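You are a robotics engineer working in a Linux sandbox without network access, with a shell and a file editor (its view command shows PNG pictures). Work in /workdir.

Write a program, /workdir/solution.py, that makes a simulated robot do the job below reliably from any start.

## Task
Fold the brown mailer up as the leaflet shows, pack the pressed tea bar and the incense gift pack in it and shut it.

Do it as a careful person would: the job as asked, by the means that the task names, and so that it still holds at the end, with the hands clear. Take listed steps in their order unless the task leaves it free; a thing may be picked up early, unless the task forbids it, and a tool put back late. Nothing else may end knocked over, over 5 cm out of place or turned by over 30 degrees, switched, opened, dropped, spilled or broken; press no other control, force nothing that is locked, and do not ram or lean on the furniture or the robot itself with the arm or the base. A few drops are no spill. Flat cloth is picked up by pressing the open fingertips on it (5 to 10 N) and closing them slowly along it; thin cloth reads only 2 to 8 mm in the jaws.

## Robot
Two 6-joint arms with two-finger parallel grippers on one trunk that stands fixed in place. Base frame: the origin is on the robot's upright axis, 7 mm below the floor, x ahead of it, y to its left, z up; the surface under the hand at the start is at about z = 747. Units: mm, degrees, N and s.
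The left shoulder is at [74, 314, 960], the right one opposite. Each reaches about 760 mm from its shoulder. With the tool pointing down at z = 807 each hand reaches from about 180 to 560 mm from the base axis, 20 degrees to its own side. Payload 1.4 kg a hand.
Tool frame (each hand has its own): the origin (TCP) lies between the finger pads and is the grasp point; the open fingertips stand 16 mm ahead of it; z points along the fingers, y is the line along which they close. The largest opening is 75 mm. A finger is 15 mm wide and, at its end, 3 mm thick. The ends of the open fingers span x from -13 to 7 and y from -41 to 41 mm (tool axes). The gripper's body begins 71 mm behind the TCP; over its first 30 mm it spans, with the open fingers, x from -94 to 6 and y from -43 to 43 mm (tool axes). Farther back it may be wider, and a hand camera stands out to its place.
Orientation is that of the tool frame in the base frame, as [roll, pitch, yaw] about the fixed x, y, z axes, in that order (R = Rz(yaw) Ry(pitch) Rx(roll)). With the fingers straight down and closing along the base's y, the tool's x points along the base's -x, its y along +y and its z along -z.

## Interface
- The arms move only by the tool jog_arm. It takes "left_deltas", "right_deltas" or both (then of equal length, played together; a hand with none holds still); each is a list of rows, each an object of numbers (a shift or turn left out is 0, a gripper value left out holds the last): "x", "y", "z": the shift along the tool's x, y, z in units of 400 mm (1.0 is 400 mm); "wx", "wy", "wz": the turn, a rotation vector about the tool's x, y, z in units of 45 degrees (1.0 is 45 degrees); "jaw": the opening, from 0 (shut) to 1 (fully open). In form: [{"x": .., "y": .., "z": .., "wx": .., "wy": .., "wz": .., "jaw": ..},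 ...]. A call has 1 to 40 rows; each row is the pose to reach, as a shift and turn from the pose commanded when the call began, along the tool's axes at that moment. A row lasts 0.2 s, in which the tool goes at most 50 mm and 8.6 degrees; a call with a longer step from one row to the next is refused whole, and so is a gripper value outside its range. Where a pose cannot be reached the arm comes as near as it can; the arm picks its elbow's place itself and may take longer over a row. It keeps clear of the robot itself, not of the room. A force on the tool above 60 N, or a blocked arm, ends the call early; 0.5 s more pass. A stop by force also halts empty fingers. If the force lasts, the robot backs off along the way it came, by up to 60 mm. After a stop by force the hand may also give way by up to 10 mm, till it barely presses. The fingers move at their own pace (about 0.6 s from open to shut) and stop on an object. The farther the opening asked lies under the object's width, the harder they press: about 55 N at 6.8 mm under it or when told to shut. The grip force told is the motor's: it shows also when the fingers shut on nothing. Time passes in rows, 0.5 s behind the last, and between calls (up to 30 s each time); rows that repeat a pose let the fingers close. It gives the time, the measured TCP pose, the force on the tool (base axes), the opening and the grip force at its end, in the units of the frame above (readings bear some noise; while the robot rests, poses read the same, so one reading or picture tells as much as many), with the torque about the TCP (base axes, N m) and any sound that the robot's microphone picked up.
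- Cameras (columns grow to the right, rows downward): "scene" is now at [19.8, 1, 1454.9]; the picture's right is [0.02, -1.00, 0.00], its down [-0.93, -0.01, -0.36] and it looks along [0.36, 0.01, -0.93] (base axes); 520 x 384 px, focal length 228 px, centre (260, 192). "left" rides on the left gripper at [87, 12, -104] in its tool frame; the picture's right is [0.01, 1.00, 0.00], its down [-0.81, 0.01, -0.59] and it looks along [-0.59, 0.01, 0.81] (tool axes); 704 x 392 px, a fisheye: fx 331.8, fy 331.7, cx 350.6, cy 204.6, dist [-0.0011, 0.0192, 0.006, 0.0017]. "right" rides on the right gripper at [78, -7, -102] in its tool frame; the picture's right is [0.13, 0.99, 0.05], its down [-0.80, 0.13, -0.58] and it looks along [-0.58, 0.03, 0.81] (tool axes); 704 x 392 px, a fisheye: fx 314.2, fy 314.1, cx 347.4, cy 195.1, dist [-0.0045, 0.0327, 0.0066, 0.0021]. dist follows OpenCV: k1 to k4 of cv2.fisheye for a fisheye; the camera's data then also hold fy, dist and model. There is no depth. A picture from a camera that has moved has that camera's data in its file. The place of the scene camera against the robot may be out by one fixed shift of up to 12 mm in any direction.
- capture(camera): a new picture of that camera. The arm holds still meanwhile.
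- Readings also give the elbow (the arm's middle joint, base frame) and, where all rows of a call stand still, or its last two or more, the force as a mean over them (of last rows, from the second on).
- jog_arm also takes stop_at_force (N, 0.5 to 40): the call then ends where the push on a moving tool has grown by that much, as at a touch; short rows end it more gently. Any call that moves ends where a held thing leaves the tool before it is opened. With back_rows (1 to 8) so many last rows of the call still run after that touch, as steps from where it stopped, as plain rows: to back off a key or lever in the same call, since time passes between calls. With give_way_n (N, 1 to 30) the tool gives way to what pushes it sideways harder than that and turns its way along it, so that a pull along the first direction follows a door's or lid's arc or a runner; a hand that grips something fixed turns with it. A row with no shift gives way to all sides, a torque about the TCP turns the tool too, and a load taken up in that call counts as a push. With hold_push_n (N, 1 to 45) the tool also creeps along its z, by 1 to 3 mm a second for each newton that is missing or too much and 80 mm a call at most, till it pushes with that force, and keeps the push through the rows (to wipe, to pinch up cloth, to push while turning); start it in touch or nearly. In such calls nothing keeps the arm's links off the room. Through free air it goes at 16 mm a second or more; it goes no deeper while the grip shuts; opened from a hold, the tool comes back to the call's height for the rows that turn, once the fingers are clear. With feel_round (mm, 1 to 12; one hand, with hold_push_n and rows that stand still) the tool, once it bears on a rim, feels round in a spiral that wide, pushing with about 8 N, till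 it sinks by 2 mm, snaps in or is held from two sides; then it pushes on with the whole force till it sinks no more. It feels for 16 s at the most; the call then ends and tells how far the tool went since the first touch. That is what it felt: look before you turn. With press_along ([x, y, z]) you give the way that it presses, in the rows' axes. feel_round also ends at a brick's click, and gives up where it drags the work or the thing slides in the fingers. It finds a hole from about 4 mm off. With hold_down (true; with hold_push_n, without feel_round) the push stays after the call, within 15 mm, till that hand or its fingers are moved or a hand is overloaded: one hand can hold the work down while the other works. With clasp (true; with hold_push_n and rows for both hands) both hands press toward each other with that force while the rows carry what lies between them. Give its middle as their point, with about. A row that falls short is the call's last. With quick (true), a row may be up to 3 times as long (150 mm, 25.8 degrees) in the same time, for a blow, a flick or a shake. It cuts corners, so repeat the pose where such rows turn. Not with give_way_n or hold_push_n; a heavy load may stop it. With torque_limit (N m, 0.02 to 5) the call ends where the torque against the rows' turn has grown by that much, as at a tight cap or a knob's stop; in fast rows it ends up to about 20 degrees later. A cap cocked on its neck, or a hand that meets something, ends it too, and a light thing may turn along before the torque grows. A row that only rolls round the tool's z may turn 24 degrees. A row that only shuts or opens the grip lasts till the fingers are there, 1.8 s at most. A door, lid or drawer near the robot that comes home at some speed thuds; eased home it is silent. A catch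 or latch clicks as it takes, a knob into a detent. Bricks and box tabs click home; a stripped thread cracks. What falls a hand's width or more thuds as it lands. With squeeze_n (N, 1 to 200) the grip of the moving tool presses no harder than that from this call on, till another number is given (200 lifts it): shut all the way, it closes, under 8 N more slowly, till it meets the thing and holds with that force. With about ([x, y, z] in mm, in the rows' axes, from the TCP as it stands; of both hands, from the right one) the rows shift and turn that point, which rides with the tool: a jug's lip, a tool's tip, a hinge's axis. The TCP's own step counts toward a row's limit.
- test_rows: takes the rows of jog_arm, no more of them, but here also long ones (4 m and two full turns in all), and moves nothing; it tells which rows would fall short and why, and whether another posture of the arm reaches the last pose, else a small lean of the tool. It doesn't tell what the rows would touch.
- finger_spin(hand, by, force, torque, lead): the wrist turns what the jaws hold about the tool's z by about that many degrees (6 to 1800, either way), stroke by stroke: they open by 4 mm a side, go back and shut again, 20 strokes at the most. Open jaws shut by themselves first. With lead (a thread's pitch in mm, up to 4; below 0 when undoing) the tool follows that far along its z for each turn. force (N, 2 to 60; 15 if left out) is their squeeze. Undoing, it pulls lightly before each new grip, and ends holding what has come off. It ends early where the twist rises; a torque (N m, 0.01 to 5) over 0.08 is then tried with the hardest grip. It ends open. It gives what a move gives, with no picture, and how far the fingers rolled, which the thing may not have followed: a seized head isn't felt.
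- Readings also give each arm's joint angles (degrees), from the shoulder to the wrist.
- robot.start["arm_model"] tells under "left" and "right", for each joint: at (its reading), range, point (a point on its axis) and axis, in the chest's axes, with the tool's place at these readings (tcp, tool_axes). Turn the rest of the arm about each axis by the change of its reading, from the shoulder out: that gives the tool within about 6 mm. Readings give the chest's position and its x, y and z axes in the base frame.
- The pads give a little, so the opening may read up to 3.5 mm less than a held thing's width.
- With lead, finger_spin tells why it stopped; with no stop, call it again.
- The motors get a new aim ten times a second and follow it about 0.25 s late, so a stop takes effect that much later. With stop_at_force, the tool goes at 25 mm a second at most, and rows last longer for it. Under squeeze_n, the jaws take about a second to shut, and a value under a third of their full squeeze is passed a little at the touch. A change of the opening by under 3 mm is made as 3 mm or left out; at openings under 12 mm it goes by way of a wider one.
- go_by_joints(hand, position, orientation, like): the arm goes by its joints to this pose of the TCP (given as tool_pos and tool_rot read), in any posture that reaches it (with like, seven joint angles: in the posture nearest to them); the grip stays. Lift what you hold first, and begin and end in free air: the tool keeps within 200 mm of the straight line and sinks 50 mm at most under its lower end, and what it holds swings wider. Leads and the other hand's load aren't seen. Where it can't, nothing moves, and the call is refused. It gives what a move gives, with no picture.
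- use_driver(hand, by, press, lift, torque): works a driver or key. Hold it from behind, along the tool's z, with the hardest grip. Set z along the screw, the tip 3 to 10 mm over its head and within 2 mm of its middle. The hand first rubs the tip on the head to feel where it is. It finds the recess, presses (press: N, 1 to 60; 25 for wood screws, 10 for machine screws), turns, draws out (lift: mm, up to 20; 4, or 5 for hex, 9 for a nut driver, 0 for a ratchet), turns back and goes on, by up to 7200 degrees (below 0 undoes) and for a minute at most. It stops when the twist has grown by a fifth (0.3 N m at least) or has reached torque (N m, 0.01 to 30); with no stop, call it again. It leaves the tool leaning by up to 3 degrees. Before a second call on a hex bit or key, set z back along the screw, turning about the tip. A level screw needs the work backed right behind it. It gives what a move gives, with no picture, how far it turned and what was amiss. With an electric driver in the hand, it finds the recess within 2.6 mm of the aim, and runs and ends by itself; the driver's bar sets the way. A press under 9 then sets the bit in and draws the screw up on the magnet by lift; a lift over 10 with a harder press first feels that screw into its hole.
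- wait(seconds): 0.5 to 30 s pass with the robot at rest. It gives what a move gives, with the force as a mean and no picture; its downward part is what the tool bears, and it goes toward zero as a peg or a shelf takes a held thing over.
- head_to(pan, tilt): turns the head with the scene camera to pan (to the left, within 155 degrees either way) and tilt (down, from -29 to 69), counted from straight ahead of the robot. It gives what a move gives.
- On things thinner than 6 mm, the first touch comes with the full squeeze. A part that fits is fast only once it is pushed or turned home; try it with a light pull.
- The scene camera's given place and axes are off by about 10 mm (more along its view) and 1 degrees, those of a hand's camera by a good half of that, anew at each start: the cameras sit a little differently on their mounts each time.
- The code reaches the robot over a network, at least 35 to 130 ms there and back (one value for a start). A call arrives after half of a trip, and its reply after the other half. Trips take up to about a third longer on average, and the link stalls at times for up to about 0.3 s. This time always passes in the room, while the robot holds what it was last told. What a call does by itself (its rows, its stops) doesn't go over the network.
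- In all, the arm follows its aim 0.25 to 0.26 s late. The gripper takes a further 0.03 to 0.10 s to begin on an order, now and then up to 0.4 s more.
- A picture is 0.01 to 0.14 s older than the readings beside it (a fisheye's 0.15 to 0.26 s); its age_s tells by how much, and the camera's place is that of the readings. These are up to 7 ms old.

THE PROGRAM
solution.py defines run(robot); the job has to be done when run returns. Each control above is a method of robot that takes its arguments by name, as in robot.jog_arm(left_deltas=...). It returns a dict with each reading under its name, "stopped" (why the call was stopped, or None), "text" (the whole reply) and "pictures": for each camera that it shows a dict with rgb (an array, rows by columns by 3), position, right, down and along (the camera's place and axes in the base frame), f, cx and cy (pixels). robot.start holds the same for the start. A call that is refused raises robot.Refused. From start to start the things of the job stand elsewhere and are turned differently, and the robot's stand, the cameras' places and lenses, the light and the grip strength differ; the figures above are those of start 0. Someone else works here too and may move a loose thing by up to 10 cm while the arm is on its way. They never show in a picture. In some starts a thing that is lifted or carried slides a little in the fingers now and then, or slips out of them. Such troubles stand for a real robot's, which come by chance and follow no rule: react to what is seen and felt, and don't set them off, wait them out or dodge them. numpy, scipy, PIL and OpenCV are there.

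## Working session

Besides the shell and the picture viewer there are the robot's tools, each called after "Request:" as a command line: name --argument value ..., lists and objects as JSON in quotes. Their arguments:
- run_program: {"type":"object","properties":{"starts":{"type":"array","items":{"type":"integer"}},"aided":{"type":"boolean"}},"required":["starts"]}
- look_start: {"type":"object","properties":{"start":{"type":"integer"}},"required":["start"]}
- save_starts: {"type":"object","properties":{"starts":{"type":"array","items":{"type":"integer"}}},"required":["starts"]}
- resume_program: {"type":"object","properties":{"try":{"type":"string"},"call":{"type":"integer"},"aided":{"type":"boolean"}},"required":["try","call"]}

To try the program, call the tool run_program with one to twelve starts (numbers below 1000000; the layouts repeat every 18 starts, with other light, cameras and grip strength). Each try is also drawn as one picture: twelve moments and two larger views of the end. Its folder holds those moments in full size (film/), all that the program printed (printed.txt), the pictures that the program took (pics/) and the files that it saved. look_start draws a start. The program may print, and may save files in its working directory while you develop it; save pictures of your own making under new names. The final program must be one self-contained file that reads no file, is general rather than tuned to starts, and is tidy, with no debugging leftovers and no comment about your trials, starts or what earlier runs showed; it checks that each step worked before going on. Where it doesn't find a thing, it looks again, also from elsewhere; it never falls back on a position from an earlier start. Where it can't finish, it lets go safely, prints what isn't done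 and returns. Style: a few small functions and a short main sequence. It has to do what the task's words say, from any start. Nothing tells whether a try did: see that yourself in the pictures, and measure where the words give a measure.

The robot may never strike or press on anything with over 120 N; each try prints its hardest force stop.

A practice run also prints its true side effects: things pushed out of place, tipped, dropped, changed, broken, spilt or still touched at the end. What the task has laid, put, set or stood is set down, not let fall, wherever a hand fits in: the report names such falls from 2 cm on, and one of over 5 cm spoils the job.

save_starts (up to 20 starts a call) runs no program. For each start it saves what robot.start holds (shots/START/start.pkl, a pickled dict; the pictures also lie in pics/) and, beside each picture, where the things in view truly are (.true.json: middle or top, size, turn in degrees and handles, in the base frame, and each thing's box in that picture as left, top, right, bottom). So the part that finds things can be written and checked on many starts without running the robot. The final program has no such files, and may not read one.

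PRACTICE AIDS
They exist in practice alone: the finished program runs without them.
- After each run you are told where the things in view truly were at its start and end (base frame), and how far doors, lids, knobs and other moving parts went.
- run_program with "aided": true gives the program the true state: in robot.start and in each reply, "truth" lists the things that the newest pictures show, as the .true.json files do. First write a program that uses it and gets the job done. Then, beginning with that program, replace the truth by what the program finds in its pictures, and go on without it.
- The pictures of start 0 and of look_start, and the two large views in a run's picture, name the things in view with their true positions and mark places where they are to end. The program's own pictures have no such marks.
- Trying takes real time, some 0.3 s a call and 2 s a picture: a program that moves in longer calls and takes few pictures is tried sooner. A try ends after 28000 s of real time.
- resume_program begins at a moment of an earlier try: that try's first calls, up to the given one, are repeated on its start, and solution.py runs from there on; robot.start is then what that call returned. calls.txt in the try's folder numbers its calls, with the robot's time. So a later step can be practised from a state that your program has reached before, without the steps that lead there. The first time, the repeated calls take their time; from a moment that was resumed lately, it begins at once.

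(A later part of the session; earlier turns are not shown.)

```bash
cd /workdir && cat src/1_math.py src/2_arm.py src/3_mailer.py
```

```text
"""Fold a roll-end mailer from its flat blank, pack two small cartons in it and shut it.

Millimetres, degrees and newtons throughout. The mailer's own axes are u (to its right),
v (toward its lid) and z (up from the table), from the middle of its base.
"""
import itertools
import math
import re
from dataclasses import dataclass, field, replace

import cv2
import numpy as np
from scipy.optimize import least_squares
from scipy.spatial.transform import Rotation

# ---------------------------------------------------------------- geometry

X, Y, Z = np.eye(3)


class Trouble(Exception):
    """A step cannot be done, or did not work."""


def vec(*numbers):
    return np.array(numbers, float)


def norm(v):
    return np.linalg.norm(v, axis=-1)


def unit(v):
    v = np.asarray(v, float)
    return v / (norm(v)[..., None] + 1e-12)


def dot(a, b):
    return (a * b).sum(-1)


def sind(angle):
    return math.sin(math.radians(angle))


def cosd(angle):
    return math.cos(math.radians(angle))


def atan2d(y, x):
    return math.degrees(math.atan2(y, x))


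def wrap(angle, period=360):
    return (angle + period / 2) % period - period / 2


def rot(turn):
    """The matrix of a rotation vector."""
    return cv2.Rodrigues(np.radians(np.asarray(turn, float)))[0]


def turn_of(matrix):
    return Rotation.from_matrix(matrix).as_rotvec(degrees=True)


def axes(fingers, camera):
    """Tool axes from where the fingers point and the side on which the camera rides."""
    z = unit(fingers)
    x = unit(camera - z * dot(z, np.asarray(camera)))
    return np.c_[x, np.cross(z, x), z]


@dataclass(frozen=True)
class Pose:
    """A hand: the point between its fingertips, its axes, its opening, and the force
    and torque (N m, about that point) with which it pushes."""
    p: np.ndarray
    R: np.ndarray
    gap: float = 75.0
    push: np.ndarray = field(default_factory=lambda: np.zeros(6))

    def but(self, shift=0.0, **changes):
        return replace(self, p=self.p + shift, **changes)

    def pushing(self, force, point):
        return self.but(push=self.push + np.r_[force, np.cross(point - self.p, force) / 1000])

    def toward(self, other, share):
        return Pose(self.p + share * (other.p - self.p),
                    self.R @ rot(share * turn_of(self.R.T @ other.R)),
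                    self.gap + share * (other.gap - self.gap),
                    self.push + share * (other.push - self.push))

    def steps_to(self, other, shift, turn):
        return math.ceil(max(norm(other.p - self.p) / shift,
                             norm(turn_of(self.R.T @ other.R)) / turn, 1))


# ---------------------------------------------------------------- arms

TIP = 16.0
DOWN = axes(-Z, -X)
LIMITS = vec((-148, -88, 16, -88, 2, -118), (173, 118, 175, 88, 178, 118))
MOTOR_GIVE = np.degrees(1 / vec(80, 80, 80, 10, 10, 10))  # degrees per N m, shown by the readings
LINK_GIVE = vec(0, 0, 0, 0.8, 0.8, 0.8)  # degrees per N m, not shown by them
FRICTION = vec(0.25, 0.78, 0.6, 0.45, 0.47, 0.42)  # how far a motor trails its command
PLAY = vec(0.2, 0, 0, 0, 0, 0)  # how far a link trails its motor
# Likely sizes of an arm's errors: its joint zeros, and the shift and tilt of its shoulder.
ARM_DOUBT = vec(0.6, 0.6, 0.6, 2.5, 2.5, 2.5, 8, 4, 0.5, 0.6, 0.6)


class Arm:
    """One arm: its kinematics, its calibration and what it was last told."""

    def __init__(self, name, side):
        self.name, self.side = name, side
        self.shoulder = vec(60, 300 * side, 960)
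        self.errors = np.zeros(len(ARM_DOUBT))
        self.way = np.zeros(6)
        self.mount = self.aim = self.command = self.read = None
        self.adrift = False

    def chain(self, q):
        """The joints' places and axes, and the tool's place and axes."""
        side = self.side
        swing = rot(-side * q[0] * Z)
        across = swing[:, 1]
        upper = self.shoulder + 20 * swing[:, 0]
        elbow = upper + swing @ rot(q[1] * Y) @ vec(0, 0, 264)
        wrist = elbow + swing @ rot((q[1] + q[2] - 90) * Y) @ vec(245, 0, 60)
        pitch = swing @ rot((q[1] + q[2] + q[3] - 180) * Y)
        hand = wrist - 74 * pitch[:, 2]
        tool = pitch @ rot(side * (q[4] - 90) * X) @ rot(side * q[5] * Z) @ DOWN
        places = vec(self.shoulder, upper, elbow, wrist, hand, hand)
        spindles = vec(-side * Z, across, across, across, side * pitch[:, 0], -side * tool[:, 2])
        return places, spindles, hand + tool @ vec(44, 0, 166.3 + TIP), tool

    def nominal(self, q):
        return Pose(*self.chain(q)[2:])

    def solve(self, pose):
        """The nominal joint angles of a pose; out of reach, they lie outside the limits."""
        hand = pose.p - pose.R @ vec(44, 0, 166.3 + TIP) - self.shoulder
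        swing = atan2d(hand[1], hand[0])
        rest = Rotation.from_matrix(rot(-swing * Z) @ pose.R @ DOWN.T)
        pitch, lean, roll = rest.as_euler('YXZ', degrees=True)
        out, up = norm(hand[:2]) - 20 + 74 * sind(pitch), hand[2] + 74 * cosd(pitch)
        upper, fore = 264.0, 252.24
        stretch = (out ** 2 + up ** 2 - upper ** 2 - fore ** 2) / (2 * upper * fore)
        bend = math.degrees(math.acos(min(stretch, 1)))
        lift = atan2d(out, up) - atan2d(fore * sind(bend), upper + fore * cosd(bend))
        elbow = bend + 13.76 - 300 * max(stretch - 1, 0)
        return vec(-self.side * swing, lift, elbow, pitch + 180 - lift - elbow,
                   90 + self.side * lean, self.side * roll)

    def torques(self, q, push):
        """The joints' torques from the hand's weight, and those needed for a push."""
        places, spindles, tip, tool = self.chain(q)

        def of(point, force):
            return dot(spindles, np.cross(point - places, force)) / 1000
        weight = of(tip + tool @ vec(-35, 0, -111), -8.8 * Z) + of(places[4], -7.0 * Z)
        return weight, of(tip, push[:3]) + spindles @ push[3:]

    def true_pose(self, q, way, push=np.zeros(6), errors=None):
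        """Where the hand really is at these motor readings."""
        errors = self.errors if errors is None else errors
        weight, load = self.torques(q, push)
        pose = self.nominal(q + errors[:6] + LINK_GIVE * (weight - load) - PLAY * way)
        tilt = rot(vec(*errors[9:], 0))
        return Pose(self.shoulder + errors[6:9] + tilt @ (pose.p - self.shoulder), tilt @ pose.R)

    def links(self, pose):
        """The angles at which the links bring the hand really to a pose."""
        tilt = rot(vec(*self.errors[9:], 0)).T
        place = self.shoulder + tilt @ (pose.p - self.shoulder - self.errors[6:9])
        return self.solve(Pose(place, tilt @ pose.R)) - self.errors[:6]

    def margin(self, *poses):
        """How many degrees the poses leave to the nearest joint limit, or to a stretched elbow."""
        q = np.array([self.links(pose) for pose in poses])
        return min((q - LIMITS[0]).min(), (LIMITS[1] - q).min(), q[:, 2].min() - 35)

    def order(self, q, way, aim):
        """What to command so that the links come to rest at q, pushing as aimed."""
        weight, load = self.torques(q, aim.push)
        q = q + LINK_GIVE * (load - weight) + MOTOR_GIVE * load + (FRICTION + PLAY) * way
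        within = q.clip(*LIMITS)
        if abs(q - within).max() > 3:
            raise Trouble(f'the {self.name} hand cannot reach {aim.p.round()}')
        return self.nominal(within).but(gap=aim.gap)

    @property
    def pose(self):
        pose = self.true_pose(self.solve(self.read), self.way, self.aim.push)
        return pose.but(gap=self.read.gap)


def rows_for(start, orders):
    """The rows of jog_arm that lead from a commanded pose through further ones."""
    rows = []
    for order in orders:
        shift = start.R.T @ (order.p - start.p - TIP * (order.R - start.R)[:, 2])
        numbers = [*shift / 400, *turn_of(start.R.T @ order.R) / 45, np.clip(order.gap / 75, 0, 1)]
        rows.append(dict(zip(('x', 'y', 'z', 'wx', 'wy', 'wz', 'jaw'), map(float, numbers))))
    return rows


class Rig:
    """Both arms, moved along paths of true poses."""

    def __init__(self, robot):
        self.robot = robot
        self.left, self.right = self.arms = Arm('left', 1), Arm('right', -1)
        self.note(robot.wait(seconds=0.5))
        for arm in self.arms:
            arm.command = arm.aim = arm.read

    def note(self, reply):
        self.reply = reply
        for arm in self.arms:
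            tool = Rotation.from_euler('xyz', reply[arm.name + '_tool_rot'], degrees=True).as_matrix()
            arm.read = Pose(reply[arm.name + '_tool_pos'] + TIP * tool[:, 2], tool,
                            reply[arm.name + '_finger_gap'])

    def wait(self, seconds):
        self.note(self.robot.wait(seconds=seconds))

    def send(self, rows, **options):
        """Command rows of {arm: pose}. Card that gives way in the jaws ends a call and slackens
        both arms; they are then brought back to their commands and go on."""
        while rows:
            fine, last = [], {arm: arm.command for arm in self.arms}
            for row in rows:
                parts = max(last[arm].steps_to(pose, 46, 8.4) for arm, pose in row.items())
                fine += [last | {arm: last[arm].toward(pose, (k + 1) / parts) for arm, pose in row.items()}
                         for k in range(parts)]
                last = last | row
            moving, done = list(rows[0]), min(len(fine), 40)
            self.note(self.robot.jog_arm(**options, **{
                arm.name + '_deltas': rows_for(arm.command, [row[arm] for row in fine[:done]]) for arm in moving}))
            why = self.reply['stopped'] or ('a hand fell short' if 'short by' in self.reply['text'] else '')
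            for arm in self.arms:
                arm.command = arm.read.but(gap=fine[done - 1][arm].gap) if why else fine[done - 1][arm]
                arm.adrift |= bool(why)
            if 'left the tool' in why:
                row = re.search(r'row (\d+)', self.reply['text'])
                moving, done = self.arms, (int(row[1]) if row else done) - 1
            elif why:
                for arm in self.arms:
                    arm.aim = arm.pose.but(gap=arm.command.gap)
                raise Trouble(why)
            rows = [{arm: row[arm] for arm in moving} for row in fine[done:]]

    def play(self, tracks, rest=0, **options):
        """Play tracks of (link angles, aim), one pair a row."""
        orders = {arm: [] for arm in tracks}
        for arm, track in tracks.items():
            before = arm.links(arm.aim)
            for q, aim in track + track[-1:] * rest:
                arm.way, before = np.clip(arm.way + (q - before) / 0.1, -1, 1), q
                orders[arm].append(arm.order(q, arm.way, aim))
        self.send([dict(zip(orders, row)) for row in zip(*orders.values())], **options)
        for arm, track in tracks.items():
            arm.aim = track[-1][1]

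    def move(self, paths, speed=30, turn=6, **options):
        """Move hands in straight lines through their poses, at so many mm and degrees a row."""
        paths = {arm: path if isinstance(path, list) else [path] for arm, path in paths.items()}
        tracks, at = {arm: [] for arm in paths}, {arm: arm.aim for arm in paths}
        for leg in range(max(map(len, paths.values()))):
            goals = {arm: path[min(leg, len(path) - 1)] for arm, path in paths.items()}
            count = max(max(at[arm].steps_to(goal, speed, turn),
                            math.ceil(norm(goal.push - at[arm].push) / 6),
                            math.ceil(abs(goal.gap - at[arm].gap) / min(2 * speed, 25)))
                        for arm, goal in goals.items())
            for arm, goal in goals.items():
                aims = [at[arm].toward(goal, (k + 1) / count) for k in range(count)]
                tracks[arm] += [(arm.links(aim), aim) for aim in aims]
            at = goals
        self.play(tracks, **options)

    def grip(self, arm, gap, squeeze=200.0):
        """Open or shut the jaws where the hand is."""
        self.play({arm: [(arm.links(arm.aim), arm.aim.but(gap=gap))]}, rest=4, squeeze_n=squeeze)

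    def insist(self, arm, most=16.0):
        """Push harder, up to so many newtons, while something holds the hand back from its aim."""
        for _ in range(4):
            miss = arm.aim.p - arm.pose.p
            harder = arm.aim.pushing(0.3 * miss, arm.aim.p)
            if norm(miss) < 2 or norm(harder.push[:3]) > most:
                return
            self.move({arm: harder})

    def swing(self, goals, **options):
        """Move hands through free air, each joint evenly."""
        for arm in goals:
            if arm.adrift:
                self.anchor(arm)
        ends = {arm: (arm.links(arm.aim), arm.links(goal)) for arm, goal in goals.items()}
        count = math.ceil(max(max(abs(b - a).max() / 6, 2) for a, b in ends.values()))
        self.play({arm: [(q, goals[arm]) for q in np.linspace(a, b, count + 1)[1:]]
                   for arm, (a, b) in ends.items()}, **options)

    def anchor(self, arm):
        """After a move that was cut short, give the arm a known command again."""
        pose = arm.nominal(arm.solve(arm.read).clip(LIMITS[0] + 3, LIMITS[1] - 3))
        try:
            self.note(self.robot.go_by_joints(
                hand=arm.name, position=(pose.p - TIP * pose.R[:, 2]).tolist(),
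                orientation=Rotation.from_matrix(pose.R).as_euler('xyz', degrees=True).tolist(),
                like=self.reply[arm.name + '_joint angles']))
        except self.robot.Refused:
            return
        arm.command, arm.adrift = pose.but(gap=arm.aim.gap), False
        arm.aim = arm.pose.but(gap=arm.aim.gap)


# ---------------------------------------------------------------- the mailer

BOARD = 3.0
MIDDLE, RADIUS = vec(0, 42, 0), 242.0  # the circle round the flat blank


def mirrored(half):
    return half + [(-u, v) for u, v in half[::-1]]


def cutting_pattern():
    """For each panel: its parent, a point on its crease, the way it extends, and its outline."""
    ear = [(94.9, 57.5), (140, 57.5), (144, 61), (144, 96.5), (119, 110), (94.9, 111.5)]
    panels = {
        'base': (None, (0, 0), (0, 1), mirrored([(98.4, -54), (98.4, 54)])),
        'front': ('base', (0, -54), (0, -1),
                  mirrored([(4, -103.8), (8.7, -108), (10, -113), (94.9, -113), (94.9, -54)])),
        'back': ('base', (0, 54), (0, 1), mirrored([(94.9, 54), (94.9, 113)])),
        'lid': ('back', (0, 113), (0, 1), mirrored([(86.8, 113), (86.8, 217.6)])),
        'tuck': ('lid', (0, 217.6), (0, 1),
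                 mirrored([(82.3, 217.6), (82.3, 252), (79.7, 261), (73, 268), (64, 271)])),
    }
    for side in (1, -1):
        for name, parent, u, outline in (
                ('front ear', 'front', 94.9, [(u, -v) for u, v in ear[::-1]]),
                ('back ear', 'back', 94.9, ear),
                ('outer', 'base', 98.4, [(98.4, -55.5), (157.3, -55.5), (157.3, 55.5), (98.4, 55.5)]),
                ('top', ('outer', side), 157.3, [(157.3, -52), (164.2, -52), (164.2, 52), (157.3, 52)]),
                ('inner', ('top', side), 164.2,
                 [(164.2, -52), (221, -48.5), (221, -39), (224, -37), (224, -20), (221, -18), (221, 18),
                  (224, 20), (224, 37), (221, 39), (221, 48.5), (164.2, 52)]),
                ('wing', 'lid', 86.8,
                 [(86.8, 116), (100, 119.5), (112, 129), (124.5, 143), (137, 162), (137, 195), (86.8, 212)])):
            panels[name, side] = (parent, (side * u, 0), (side, 0),
                                  [(side * a, b) for a, b in outline[::side]])
    return panels


PANELS = cutting_pattern()
NAMES = list(PANELS)


def panel_map():
    """A picture of the flat blank, two pixels to the millimetre, that holds each panel's number."""
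    picture = np.full((1200, 1200), 255, np.uint8)
    for number, (_, _, _, outline) in enumerate(PANELS.values()):
        cv2.fillPoly(picture, [np.round(2 * vec(*outline) + 600).astype(np.int32)], number)
    return picture


def rim_samples(step=4.0):
    """Points along all rims and creases, with their directions and their panels' numbers."""
    found = []
    for number, (_, _, _, outline) in enumerate(PANELS.values()):
        corners = np.c_[outline, np.full(len(outline), BOARD / 2)]
        for a, b in zip(corners, np.roll(corners, -1, 0)):
            count = int(norm(b - a) / step)
            found += [(a + (b - a) * (k + 0.5) / count, unit(b - a), number) for k in range(count)]
    return [np.array(column) for column in zip(*found)]


def carries(crease, panel):
    return panel is not None and (panel == crease or carries(crease, PANELS[panel][0]))


PANEL_MAP = panel_map()
RIM, RIM_WAY, RIM_PANEL = rim_samples()
CARRIED = np.array([[carries(crease, panel) for crease in NAMES] for panel in NAMES])


class Mailer:
    """Where the mailer is and how far each crease is folded; the angle of 'base' is its yaw."""

    def __init__(self, origin, yaw):
        self.origin = vec(*origin)
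        self.angle = dict.fromkeys(NAMES, 0.0) | {'base': yaw}

    def folded(self, angles=()):
        other = Mailer(self.origin, 0)
        other.angle = self.angle | dict(angles)
        return other

    @property
    def axes(self):
        return rot(self.angle['base'] * Z)

    @property
    def near(self):
        """The one of its own axes that points toward the robot."""
        return rot(-90 * round(self.angle['base'] / 90) * Z) @ -X

    def placed(self, middle, yaw):
        """The same mailer with the middle of its blank elsewhere."""
        other = self.folded({'base': yaw})
        other.origin = vec(*middle[:2], self.origin[2]) - other.axes @ MIDDLE
        return other

    def at(self, u, v, z):
        return self.origin + self.axes @ vec(u, v, z)

    def frames(self):
        """For each panel the turn and shift that take points of the flat blank into the room."""
        frames = {'base': (self.axes, self.origin)}
        for name, (parent, crease, way, _) in list(PANELS.items())[1:]:
            turn, shift = frames[parent]
            pivot, fold = vec(*crease, BOARD / 2), rot(self.angle[name] * vec(way[1], -way[0], 0))
            frames[name] = turn @ fold, shift + turn @ (pivot - fold @ pivot)
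        return frames

    def on(self, panel, u, v, z=BOARD / 2):
        """Where a point of the flat blank is now, in the mailer's axes."""
        turn, shift = self.frames()[panel]
        return self.axes.T @ (shift + turn @ vec(u, v, z) - self.origin)

    def hand(self, point, tool, gap=0.0, push=(0, 0, 0), finger=None):
        """A pose given in the mailer's axes. With finger, it places the tip that lies that way."""
        aside = 0 if finger is None else np.sign(dot(tool[:, 1], finger)) * gap / 2
        pose = Pose(self.at(*(point - aside * tool[:, 1])), self.axes @ tool, gap)
        return pose.pushing(self.axes @ vec(*push), self.at(*point))

    def depth(self, eye, rays):
        """How far along each ray the card is met first (infinite for none)."""
        nearest = np.full(rays.shape[:-1], np.inf)
        for number, (turn, shift) in enumerate(self.frames().values()):
            start, way = (eye - shift) @ turn, rays @ turn
            for face in (0, BOARD):
                far = (face - start[2]) / (way[..., 2] + 1e-9)
                cell = (2 * (start[:2] + far[..., None] * way[..., :2]) + 600.5).clip(0, 1199).astype(int)
                met = (PANEL_MAP[cell[..., 1], cell[..., 0]] == number) & (far > 0)
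                nearest = np.where(met, np.minimum(nearest, far), nearest)
        return nearest

    def rims(self):
        """The rim points in the room: places, directions, panel normals, and motion per unknown."""
        turns, shifts = map(np.array, zip(*self.frames().values()))
        creases = np.array([(*panel[1], BOARD / 2) for panel in PANELS.values()])
        spindles = np.array([Z] + [(way[1], -way[0], 0) for _, _, way, _ in list(PANELS.values())[1:]])
        pivots = shifts + np.einsum('nij,nj->ni', turns, creases)
        spindles = np.radians(np.einsum('nij,nj->ni', turns, spindles))
        turns = turns[RIM_PANEL]
        points = shifts[RIM_PANEL] + np.einsum('nij,nj->ni', turns, RIM)
        by_angle = np.cross(spindles, points[:, None] - pivots) * CARRIED[RIM_PANEL][..., None]
        motion = np.concatenate([np.tile(np.eye(3), (len(points), 1, 1)), by_angle], 1)
        return points, np.einsum('nij,nj->ni', turns, RIM_WAY), turns[:, :, 2], motion
```

```bash
cd /workdir && cat src/4_vision.py src/5_cell.py
```

```text
# ---------------------------------------------------------------- pictures

# The outline of a finger as its camera sees it, from the middle of its tip's inner edge.
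FINGER = vec((-55.9, 2.1, -60), (-6.3, -0.5, -2), (5.8, 0, -0.3), (7, 2.5, -0.8),
             (7.8, 6.8, -29.2), (9.1, 23.2, -71.8))


def sample(image, pixels):
    """The image's values at an array of (column, row)."""
    pixels = np.atleast_2d(pixels).astype(np.float32)
    grid = pixels.reshape(len(pixels), -1, 2)
    values = cv2.remap(image, grid, None, cv2.INTER_CUBIC, borderMode=cv2.BORDER_REPLICATE)
    return values.reshape(pixels.shape[:-1] + image.shape[2:])


def block(*spans):
    return vec(*itertools.product(*spans))


def hand_parts(pose):
    """The fingers, body and camera of a hand, each as the corners of a convex piece."""
    finger = np.r_[block((-7, 7), (0, 3), (0,)), block((-70, 9), (0, 26), (-72, -84))]
    parts = [(finger + Y * pose.gap / 2) * (1, side, 1) for side in (1, -1)]
    parts += [block((-94, 9), (-45, 45), (-78, -125)), block((-78, -10), (-34, 34), (-125, -225))]
    parts += [block((0, 105), (-22, 22), (-105, -150))]
    return [pose.p + part @ pose.R.T for part in parts]


def arm_parts(arm, pose):
    """The upper arm, the forearm, the wrist and the motor that stands out from the wrist."""
    joints, spindles, _, _ = arm.chain(arm.solve(pose))
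    ball = 33 * unit(block(*[(-1, 0, 1)] * 3))
    motor = [joints[4] + arm.side * spindles[4] * out for out in (55, 85)]
    return [np.r_[a + ball, b + ball] for a, b in [*zip(joints[1:4], joints[2:5]), motor]]


class View:
    """A picture, with the best knowledge of where it was taken from."""

    def __init__(self, picture):
        self.lens = {key: value for key, value in picture.items() if key != 'rgb'}
        self.eye = vec(*picture['position'])
        self.axes = np.c_[picture['right'], picture['down'], picture['along']]
        self.rgb = cv2.GaussianBlur(picture['rgb'].astype(np.float32), (0, 0), 0.7) + 6
        self.warmth = np.log(self.rgb[..., 0] / self.rgb[..., 2])
        self.hidden = (self.rgb.max(2) < 14).astype(np.uint8)
        self.hidden[[0, -1]] = self.hidden[:, [0, -1]] = 1
        self.pivot, self.doubt = self.eye, np.zeros(6)

    def project(self, points):
        lens, local = self.lens, (points - self.eye) @ self.axes
        off = norm(local[..., :2]) + 1e-9
        angle = np.arctan2(off, local[..., 2])
        if 'dist' in lens:
            angle = np.minimum(angle, 1.8)
            radius = angle * np.polyval([*lens['dist'][::-1], 1], angle ** 2)
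        else:
            radius = np.tan(np.minimum(angle, 1.5))
        focal = vec(lens['f'], lens.get('fy', lens['f']))
        return local[..., :2] * (radius / off)[..., None] * focal + (lens['cx'], lens['cy'])

    def across(self, points, ways, outward):
        """Edges in the picture: their pixels, their normals, and pixels per mm outward."""
        pixels = self.project(points)
        normals = unit(self.project(points + 0.1 * ways) - pixels)[:, ::-1] * (1, -1)
        scale = dot(normals, self.project(points + 0.1 * outward) - pixels) / 0.1
        return pixels, normals * np.sign(scale)[:, None], abs(scale)

    def hide(self, corners):
        """Mark what a convex piece of the robot covers."""
        points = (corners[:, None] + corners[None]).reshape(-1, 3) / 2
        points = points[unit(points - self.eye) @ self.axes[:, 2] > 0]
        if len(points) > 2:
            cv2.fillConvexPoly(self.hidden, cv2.convexHull(self.project(points).astype(np.int32)), 1)

    def shows(self, pixels, margin=4):
        grown = cv2.dilate(self.hidden, np.ones((2 * margin + 1,) * 2))
        return sample(grown.astype(np.float32), pixels) < 0.5

    def nudge(self, change):
        turn = rot(change[3:])
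        self.eye = self.pivot + change[:3] + turn @ (self.eye - self.pivot)
        self.axes, self.pivot = turn @ self.axes, self.pivot + change[:3]

    def learn_colours(self, mailer):
        """How warm the card and the table look in this picture."""
        around = self.project(mailer.origin + block(range(-260, 261, 10), range(-260, 261, 10), (0,)))
        seen = sample(self.warmth, around[self.shows(around, 8)].reshape(-1, 2).tolist() + [(0, 0)])
        cold, warm = np.percentile(seen, (5, 97))
        for _ in range(3):
            middle = (cold + warm) / 2
            cold, warm = np.median(seen[seen <= middle]), np.percentile(seen[seen >= middle], 70)
        self.cold, self.warm = cold, max(warm, cold + 0.5)


def match_rims(view, mailer, rims, reach):
    """Find the card's outline against the table near where the model has it.

    Gives the numbers of the rim points found, their outward directions, the pixels per mm
    that way, and by how many pixels each has to move outward.
    """
    points, ways, normals, _ = rims
    rays = unit(points - view.eye)
    outward = unit(np.cross(ways, rays))
    outward *= np.sign(dot(outward, np.cross(ways, normals)))[:, None]
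    points = points + normals * BOARD / 2 * np.sign(dot(normals, outward))[:, None]
    pixels, across, scale = view.across(points, ways, outward)
    beyond = points + outward * np.maximum(vec(1, 4)[:, None], vec(1, 3.5)[:, None] / (scale + 0.01))[..., None]
    free = np.isinf(mailer.depth(view.eye, unit(beyond - view.eye))).all(0)
    chosen = np.flatnonzero(free & view.shows(pixels))
    if not len(chosen):
        return chosen, outward[chosen], scale[chosen], scale[chosen]
    offsets = np.arange(-reach - 3, reach + 3.01, 0.25)
    lines = pixels[chosen, None] + across[chosen, None] * offsets[:, None]
    card = (sample(view.warmth, lines) - view.cold) / (view.warm - view.cold)
    brown = sample(view.rgb[..., 0] - np.float32(np.exp(view.cold)) * view.rgb[..., 2], lines)
    drop = (brown[:, 8:-16] - brown[:, 16:-8]) * (card[:, :-24] > 0.7) * (abs(card[:, 24:]) < 0.25)
    drop *= view.shows(lines[:, 12:-12], 2) * (1 - 0.5 * abs(offsets[12:-12]) / reach)
    found = drop.max(1) > 4
    chosen = chosen[found]
    return chosen, outward[chosen], scale[chosen], offsets[12:-12][drop[found].argmax(1)]


def fit(mailer, views, doubt, reaches=(20, 14, 9, 6, 4, 3)):
    """Move the model, and each view within its own doubt, until their outlines agree.

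    doubt holds how far the origin and the angles may be off. Gives the number of rim points
    that agree, and the doubt that is left.
    """
    doubts = np.concatenate([doubt] + [view.doubt for view in views])
    moved = np.zeros(len(doubts))
    for view in views:
        view.learn_colours(mailer)
    for reach in reaches:
        rims, rows, misses, widths = mailer.rims(), [], [], []
        for k, view in enumerate(views):
            near = reach if 'dist' in view.lens else max(reach / 3, 1.5)
            chosen, outward, scale, miss = match_rims(view, mailer, rims, near)
            row = np.zeros((len(chosen), len(doubts)))
            row[:, :len(doubt)] = np.einsum('nij,nj->ni', rims[3][chosen], outward)
            lever = np.radians(np.cross(rims[0][chosen] - view.pivot, outward))
            row[:, len(doubt) + 6 * k:][:, :6] = -np.c_[outward, lever]
            rows.append(row * scale[:, None] * doubts)
            misses.append(miss)
            widths.append(np.full(len(miss), near / 4))
        rows, misses, widths = np.vstack(rows), np.concatenate(misses), np.concatenate(widths)
        step = np.zeros(len(doubts))
        for _ in range(8):
            weights = 0.3 / (widths ** 2 + (rows @ step - misses) ** 2)
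            system = rows.T @ (rows * weights[:, None]) + np.eye(len(doubts))
            step = np.linalg.solve(system, rows.T @ (weights * misses) - moved)
        moved += step
        change = step * doubts
        mailer.origin = mailer.origin + change[:3]
        mailer.angle = {name: mailer.angle[name] + by for name, by in zip(NAMES, change[3:])}
        for view, by in zip(views, change[len(doubt):].reshape(-1, 6)):
            view.nudge(by)
    left = np.sqrt(np.diag(np.linalg.inv(system))) * doubts
    return int((abs(rows @ step - misses) < 1.5 * widths).sum()), left[:len(doubt)]


def doubts(place=0.0, yaw=0.0, angles=(), others=0.0, height=0.0):
    return vec(place, place, height, yaw, *(dict(angles).get(name, others) for name in NAMES[1:]))


def find_blank(view):
    """Search the head's picture for the flat blank, at any place, turn and likely height."""
    cell, best = 5, (0.55, None)
    for height in (725, 755):
        x, y = np.meshgrid(np.arange(-150, 1000, cell), np.arange(-850, 850, cell))
        pixels = view.project(np.dstack([x, y, np.full(x.shape, height)]))
        warmth, shown = sample(view.warmth, pixels), view.shows(pixels, 1)
        cold = np.percentile(warmth[shown & (abs(x - 430) < 200) & (abs(y) < 550)], 20)
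        card = ((warmth - cold - 0.45) * 4).clip(-1, 1).astype(np.float32) * shown
        x, y = np.meshgrid(*[np.arange(-310, 311, cell)] * 2)
        for yaw in range(0, 360, 4):
            flat = (2 * np.dstack([x, y]) @ rot(yaw * Z)[:2, :2] + 600).clip(0, 1199).astype(int)
            inside = (PANEL_MAP[flat[..., 1], flat[..., 0]] < 255).astype(np.float32)
            ring = cv2.dilate(inside, np.ones((9, 9))) - inside
            shape = (inside / inside.sum() + -ring / ring.sum()) / 2
            _, score, _, (i, j) = cv2.minMaxLoc(cv2.matchTemplate(card, shape, cv2.TM_CCORR))
            if score > best[0]:
                best = score, Mailer((160 + cell * i, -540 + cell * j, 740), wrap(yaw))
    return best[1]


def find_mount(view, gap):
    """Correct a hand camera's place in its tool's axes, from the outline of the open fingers."""
    points, ways = [], []
    for side in (1, -1):
        corners = (FINGER + Y * gap / 2) * (1, side, 1)
        for a, b, count in zip(corners, corners[1:], (12, 3, 2, 8, 10)):
            points += list(np.linspace(a, b, count + 2)[1:-1])
            ways += [side * unit(b - a)] * count
    points, ways = np.array(points), np.array(ways)
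    outward = unit(np.cross(ways, points - view.eye))
    light = view.rgb.max(2)
    shifts = block(*[np.arange(-19.2, 19.3, 1.6)] * 3)
    pixels, across = view.project(points - shifts[:, None]), view.across(points, ways, outward)[1]
    smooth = cv2.GaussianBlur(np.log(light + 14), (0, 0), 1.5)
    scores = np.tanh(4 * (sample(smooth, pixels + 3 * across) - sample(smooth, pixels - 3 * across)))
    eye, turn, change = view.eye, view.axes, np.r_[shifts[scores.mean(1).argmax()], 0, 0, 0]

    def misses(change, goals=0.0):
        view.eye, view.axes = eye + change[:3], turn @ rot(change[3:])
        return np.r_[dot(view.project(points) - goals, across) / 0.4, change / vec(5, 5, 5, 0.4, 0.4, 0.4)]
    for reach in (5, 3, 2):
        misses(change)
        offsets = np.arange(-reach - 1, reach + 1.01, 0.125)
        lines = view.project(points)[:, None] + across[:, None] * offsets[:, None]
        values = sample(light, lines)
        goals = lines[np.arange(len(lines)), 8 + (values[:, 16:] - values[:, :-16]).argmax(1)]
        change = least_squares(misses, change, args=(goals,), loss='cauchy', f_scale=reach).x
    return eye + change[:3], turn @ rot(change[3:])


# ---------------------------------------------------------------- seeing and calibrating

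CLEAR = 960.0  # a height at which the hands pass over the table


class Cell(Rig):
    """The robot with what it knows of the table and the mailer."""

    def __init__(self, robot):
        super().__init__(robot)
        self.box = self.head = None
        self.surveys = []

    def arm_on(self, side):
        """The arm on the mailer's right (1) or left (-1), with its lid away from the robot."""
        return self.right if side > 0 else self.left

    def other(self, arm):
        return self.left if arm is self.right else self.right

    def view(self, arm=None):
        """A new picture from a hand, or from the head."""
        name = arm.name if arm else 'scene'
        view = View(self.robot.capture(camera=name)['pictures'][name])
        if arm is None:
            view.eye, view.axes = self.head or (view.eye, view.axes)
            view.pivot, view.doubt = vec(380, 0, 740), vec(0.7, 0.7, 0.7, 0.3, 0.3, 0.1)
            view.hide(block((0, 172), (-420, 420), (830, 892)))
        elif arm.mount:
            self.place_view(view, arm, arm.pose)
        else:
            return view
        for other in self.arms:
            parts = hand_parts(other.pose) + arm_parts(other, other.pose)
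            for part in parts[:3] if other is arm else parts:
                view.hide(part)
        return view

    @staticmethod
    def place_view(view, arm, pose):
        view.eye, view.axes = pose.p + pose.R @ arm.mount[0], pose.R @ arm.mount[1]
        view.pivot, view.doubt = pose.p, vec(1.5, 1.5, 1.0, 0.3, 0.3, 0.3)

    def rest_pose(self, arm):
        return Pose(vec(250, 400 * arm.side, CLEAR), DOWN)

    def park(self, *arms):
        """Take hands straight up and then out to their sides."""
        arms = arms or self.arms
        self.move({arm: arm.aim.but(Z * max(CLEAR - 60 - arm.aim.p[2], 0)) for arm in arms})
        self.swing({arm: self.rest_pose(arm) for arm in arms}, rest=1)

    def find_blank(self):
        """Find the flat blank with the head, turning it where that fails."""
        for pan in (0, -25, 25):
            self.note(self.robot.head_to(pan=pan, tilt=62))
            view = self.view()
            self.box = find_blank(view)
            if self.box:
                fit(self.box, [view], doubts(20, 5, height=15))
                return
        raise Trouble('the flat blank is not in sight')

    def survey(self, looks):
        """Look at the flat blank from several poses, and learn the arms' and cameras' errors."""
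        shots, middle = [], self.box.at(0, 30, 0)
        for arm in self.arms:
            for ahead, aside, up, fingers, camera in looks:
                flip = vec(1, arm.side, 1)
                place = vec(np.clip(middle[0] + ahead, 290, 460), middle[1] + aside * arm.side, middle[2] + up)
                pose = Pose(place, axes(flip * fingers, flip * camera))
                while arm.margin(pose) < 5 and pose.p[1] * arm.side < 250:
                    pose = pose.but(15 * arm.side * Y)
                if arm.margin(pose) >= 5:
                    self.swing({arm: pose}, rest=2)
                    shots.append((arm, self.view(arm), arm.read, arm.way, arm.pose))
            self.park(arm)
        for arm in self.arms:
            if not arm.mount:
                self.learn_mount(arm, [shot for shot in shots if shot[0] is arm])
        sightings = []
        for arm, view, read, way, pose in shots:
            self.place_view(view, arm, pose)
            for part in hand_parts(pose)[:3]:
                view.hide(part)
            view.pivot, view.doubt = view.eye, vec(12, 12, 10, 3, 3, 3)
            if fit(self.box, [view], doubts(), (60, 45, 30, 20, 12, 8, 5, 3, 3))[0] > 70:
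                tool = view.axes @ arm.mount[1].T
                tip = view.eye - tool @ arm.mount[0] - self.box.origin
                sightings.append((arm, arm.solve(read), way, Pose(tip @ self.box.axes, self.box.axes.T @ tool)))
        self.surveys.append((np.r_[self.box.origin[:2], self.box.angle['base']], sightings))
        self.calibrate()

    @staticmethod
    def learn_mount(arm, shots):
        _, first, read, _, _ = shots[0]
        view = View(first.lens | {'rgb': np.mean([shot[1].rgb for shot in shots], 0)})
        view.eye, view.axes = (view.eye - read.p) @ read.R, read.R.T @ view.axes
        arm.mount = find_mount(view, read.gap)

    def calibrate(self):
        """Fit the arms' errors, the table's height and the blank's places to all sightings."""
        count = len(ARM_DOUBT)

        def misses(unknowns):
            errors = dict(zip(self.arms, unknowns[:2 * count].reshape(2, -1) * ARM_DOUBT))
            result = [unknowns[:2 * count]]
            for (x, y, yaw), (_, sightings) in zip(unknowns[2 * count + 1:].reshape(-1, 3), self.surveys):
                blank = Mailer((x, y, unknowns[2 * count]), yaw)
                for arm, q, way, seen in sightings:
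                    pose, seen = arm.true_pose(q, way, errors=errors[arm]), blank.hand(seen.p, seen.R)
                    result += [(pose.p - seen.p + 25 * (pose.R - seen.R)[:, 2]) / vec(1.6, 1.6, 0.8),
                               turn_of(pose.R @ seen.R.T) / 0.35]
            return np.concatenate(result)
        start = np.concatenate([np.zeros(2 * count), self.box.origin[2:]] + [place for place, _ in self.surveys])
        unknowns = least_squares(misses, start, loss='soft_l1', f_scale=2.5, x_scale='jac', max_nfev=12).x
        self.misses = misses(unknowns)  #DEV
        for arm, errors in zip(self.arms, unknowns[:2 * count].reshape(2, -1) * ARM_DOUBT):
            arm.errors = errors
            arm.aim = arm.pose.but(gap=arm.aim.gap)
        self.box = Mailer((*unknowns[-3:-1], unknowns[2 * count]), unknowns[-1])
        self.head = None
        view = self.view()
        view.pivot, view.doubt = view.eye, vec(10, 10, 14, 1, 1, 1)
        fit(self.box, [view], doubts(), (45, 30, 20, 12, 6, 4, 3))
        self.head = view.eye, view.axes


# Where the hands look at the blank from: ahead, to their own side, up; fingers and camera.
FIRST_LOOKS = (
    (-30, 130, 150, (0.1, -0.3, -1), (-1, 0, 0)),
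    (0, 60, 110, (0.3, 0.2, -1), (-0.3, 1, 0)),
    (40, 30, 110, (-0.3, -0.1, -1), (-1, -1, 0)),
)
MORE_LOOKS = (
    (-40, 150, 80, (0, -1, -1), (-1, 0, 0)),
    (70, 60, 90, (0.2, -0.3, -1), (0, 1, 0)),
    (-110, -20, 80, (-0.5, -0.3, -1), (0, 1, 0)),
    (-20, -60, 80, (0, 0, -1), (-1, 0, 0)),
    (-60, 120, 80, (0.2, 0.4, -1), (-1, -1.5, 0)),
)
```

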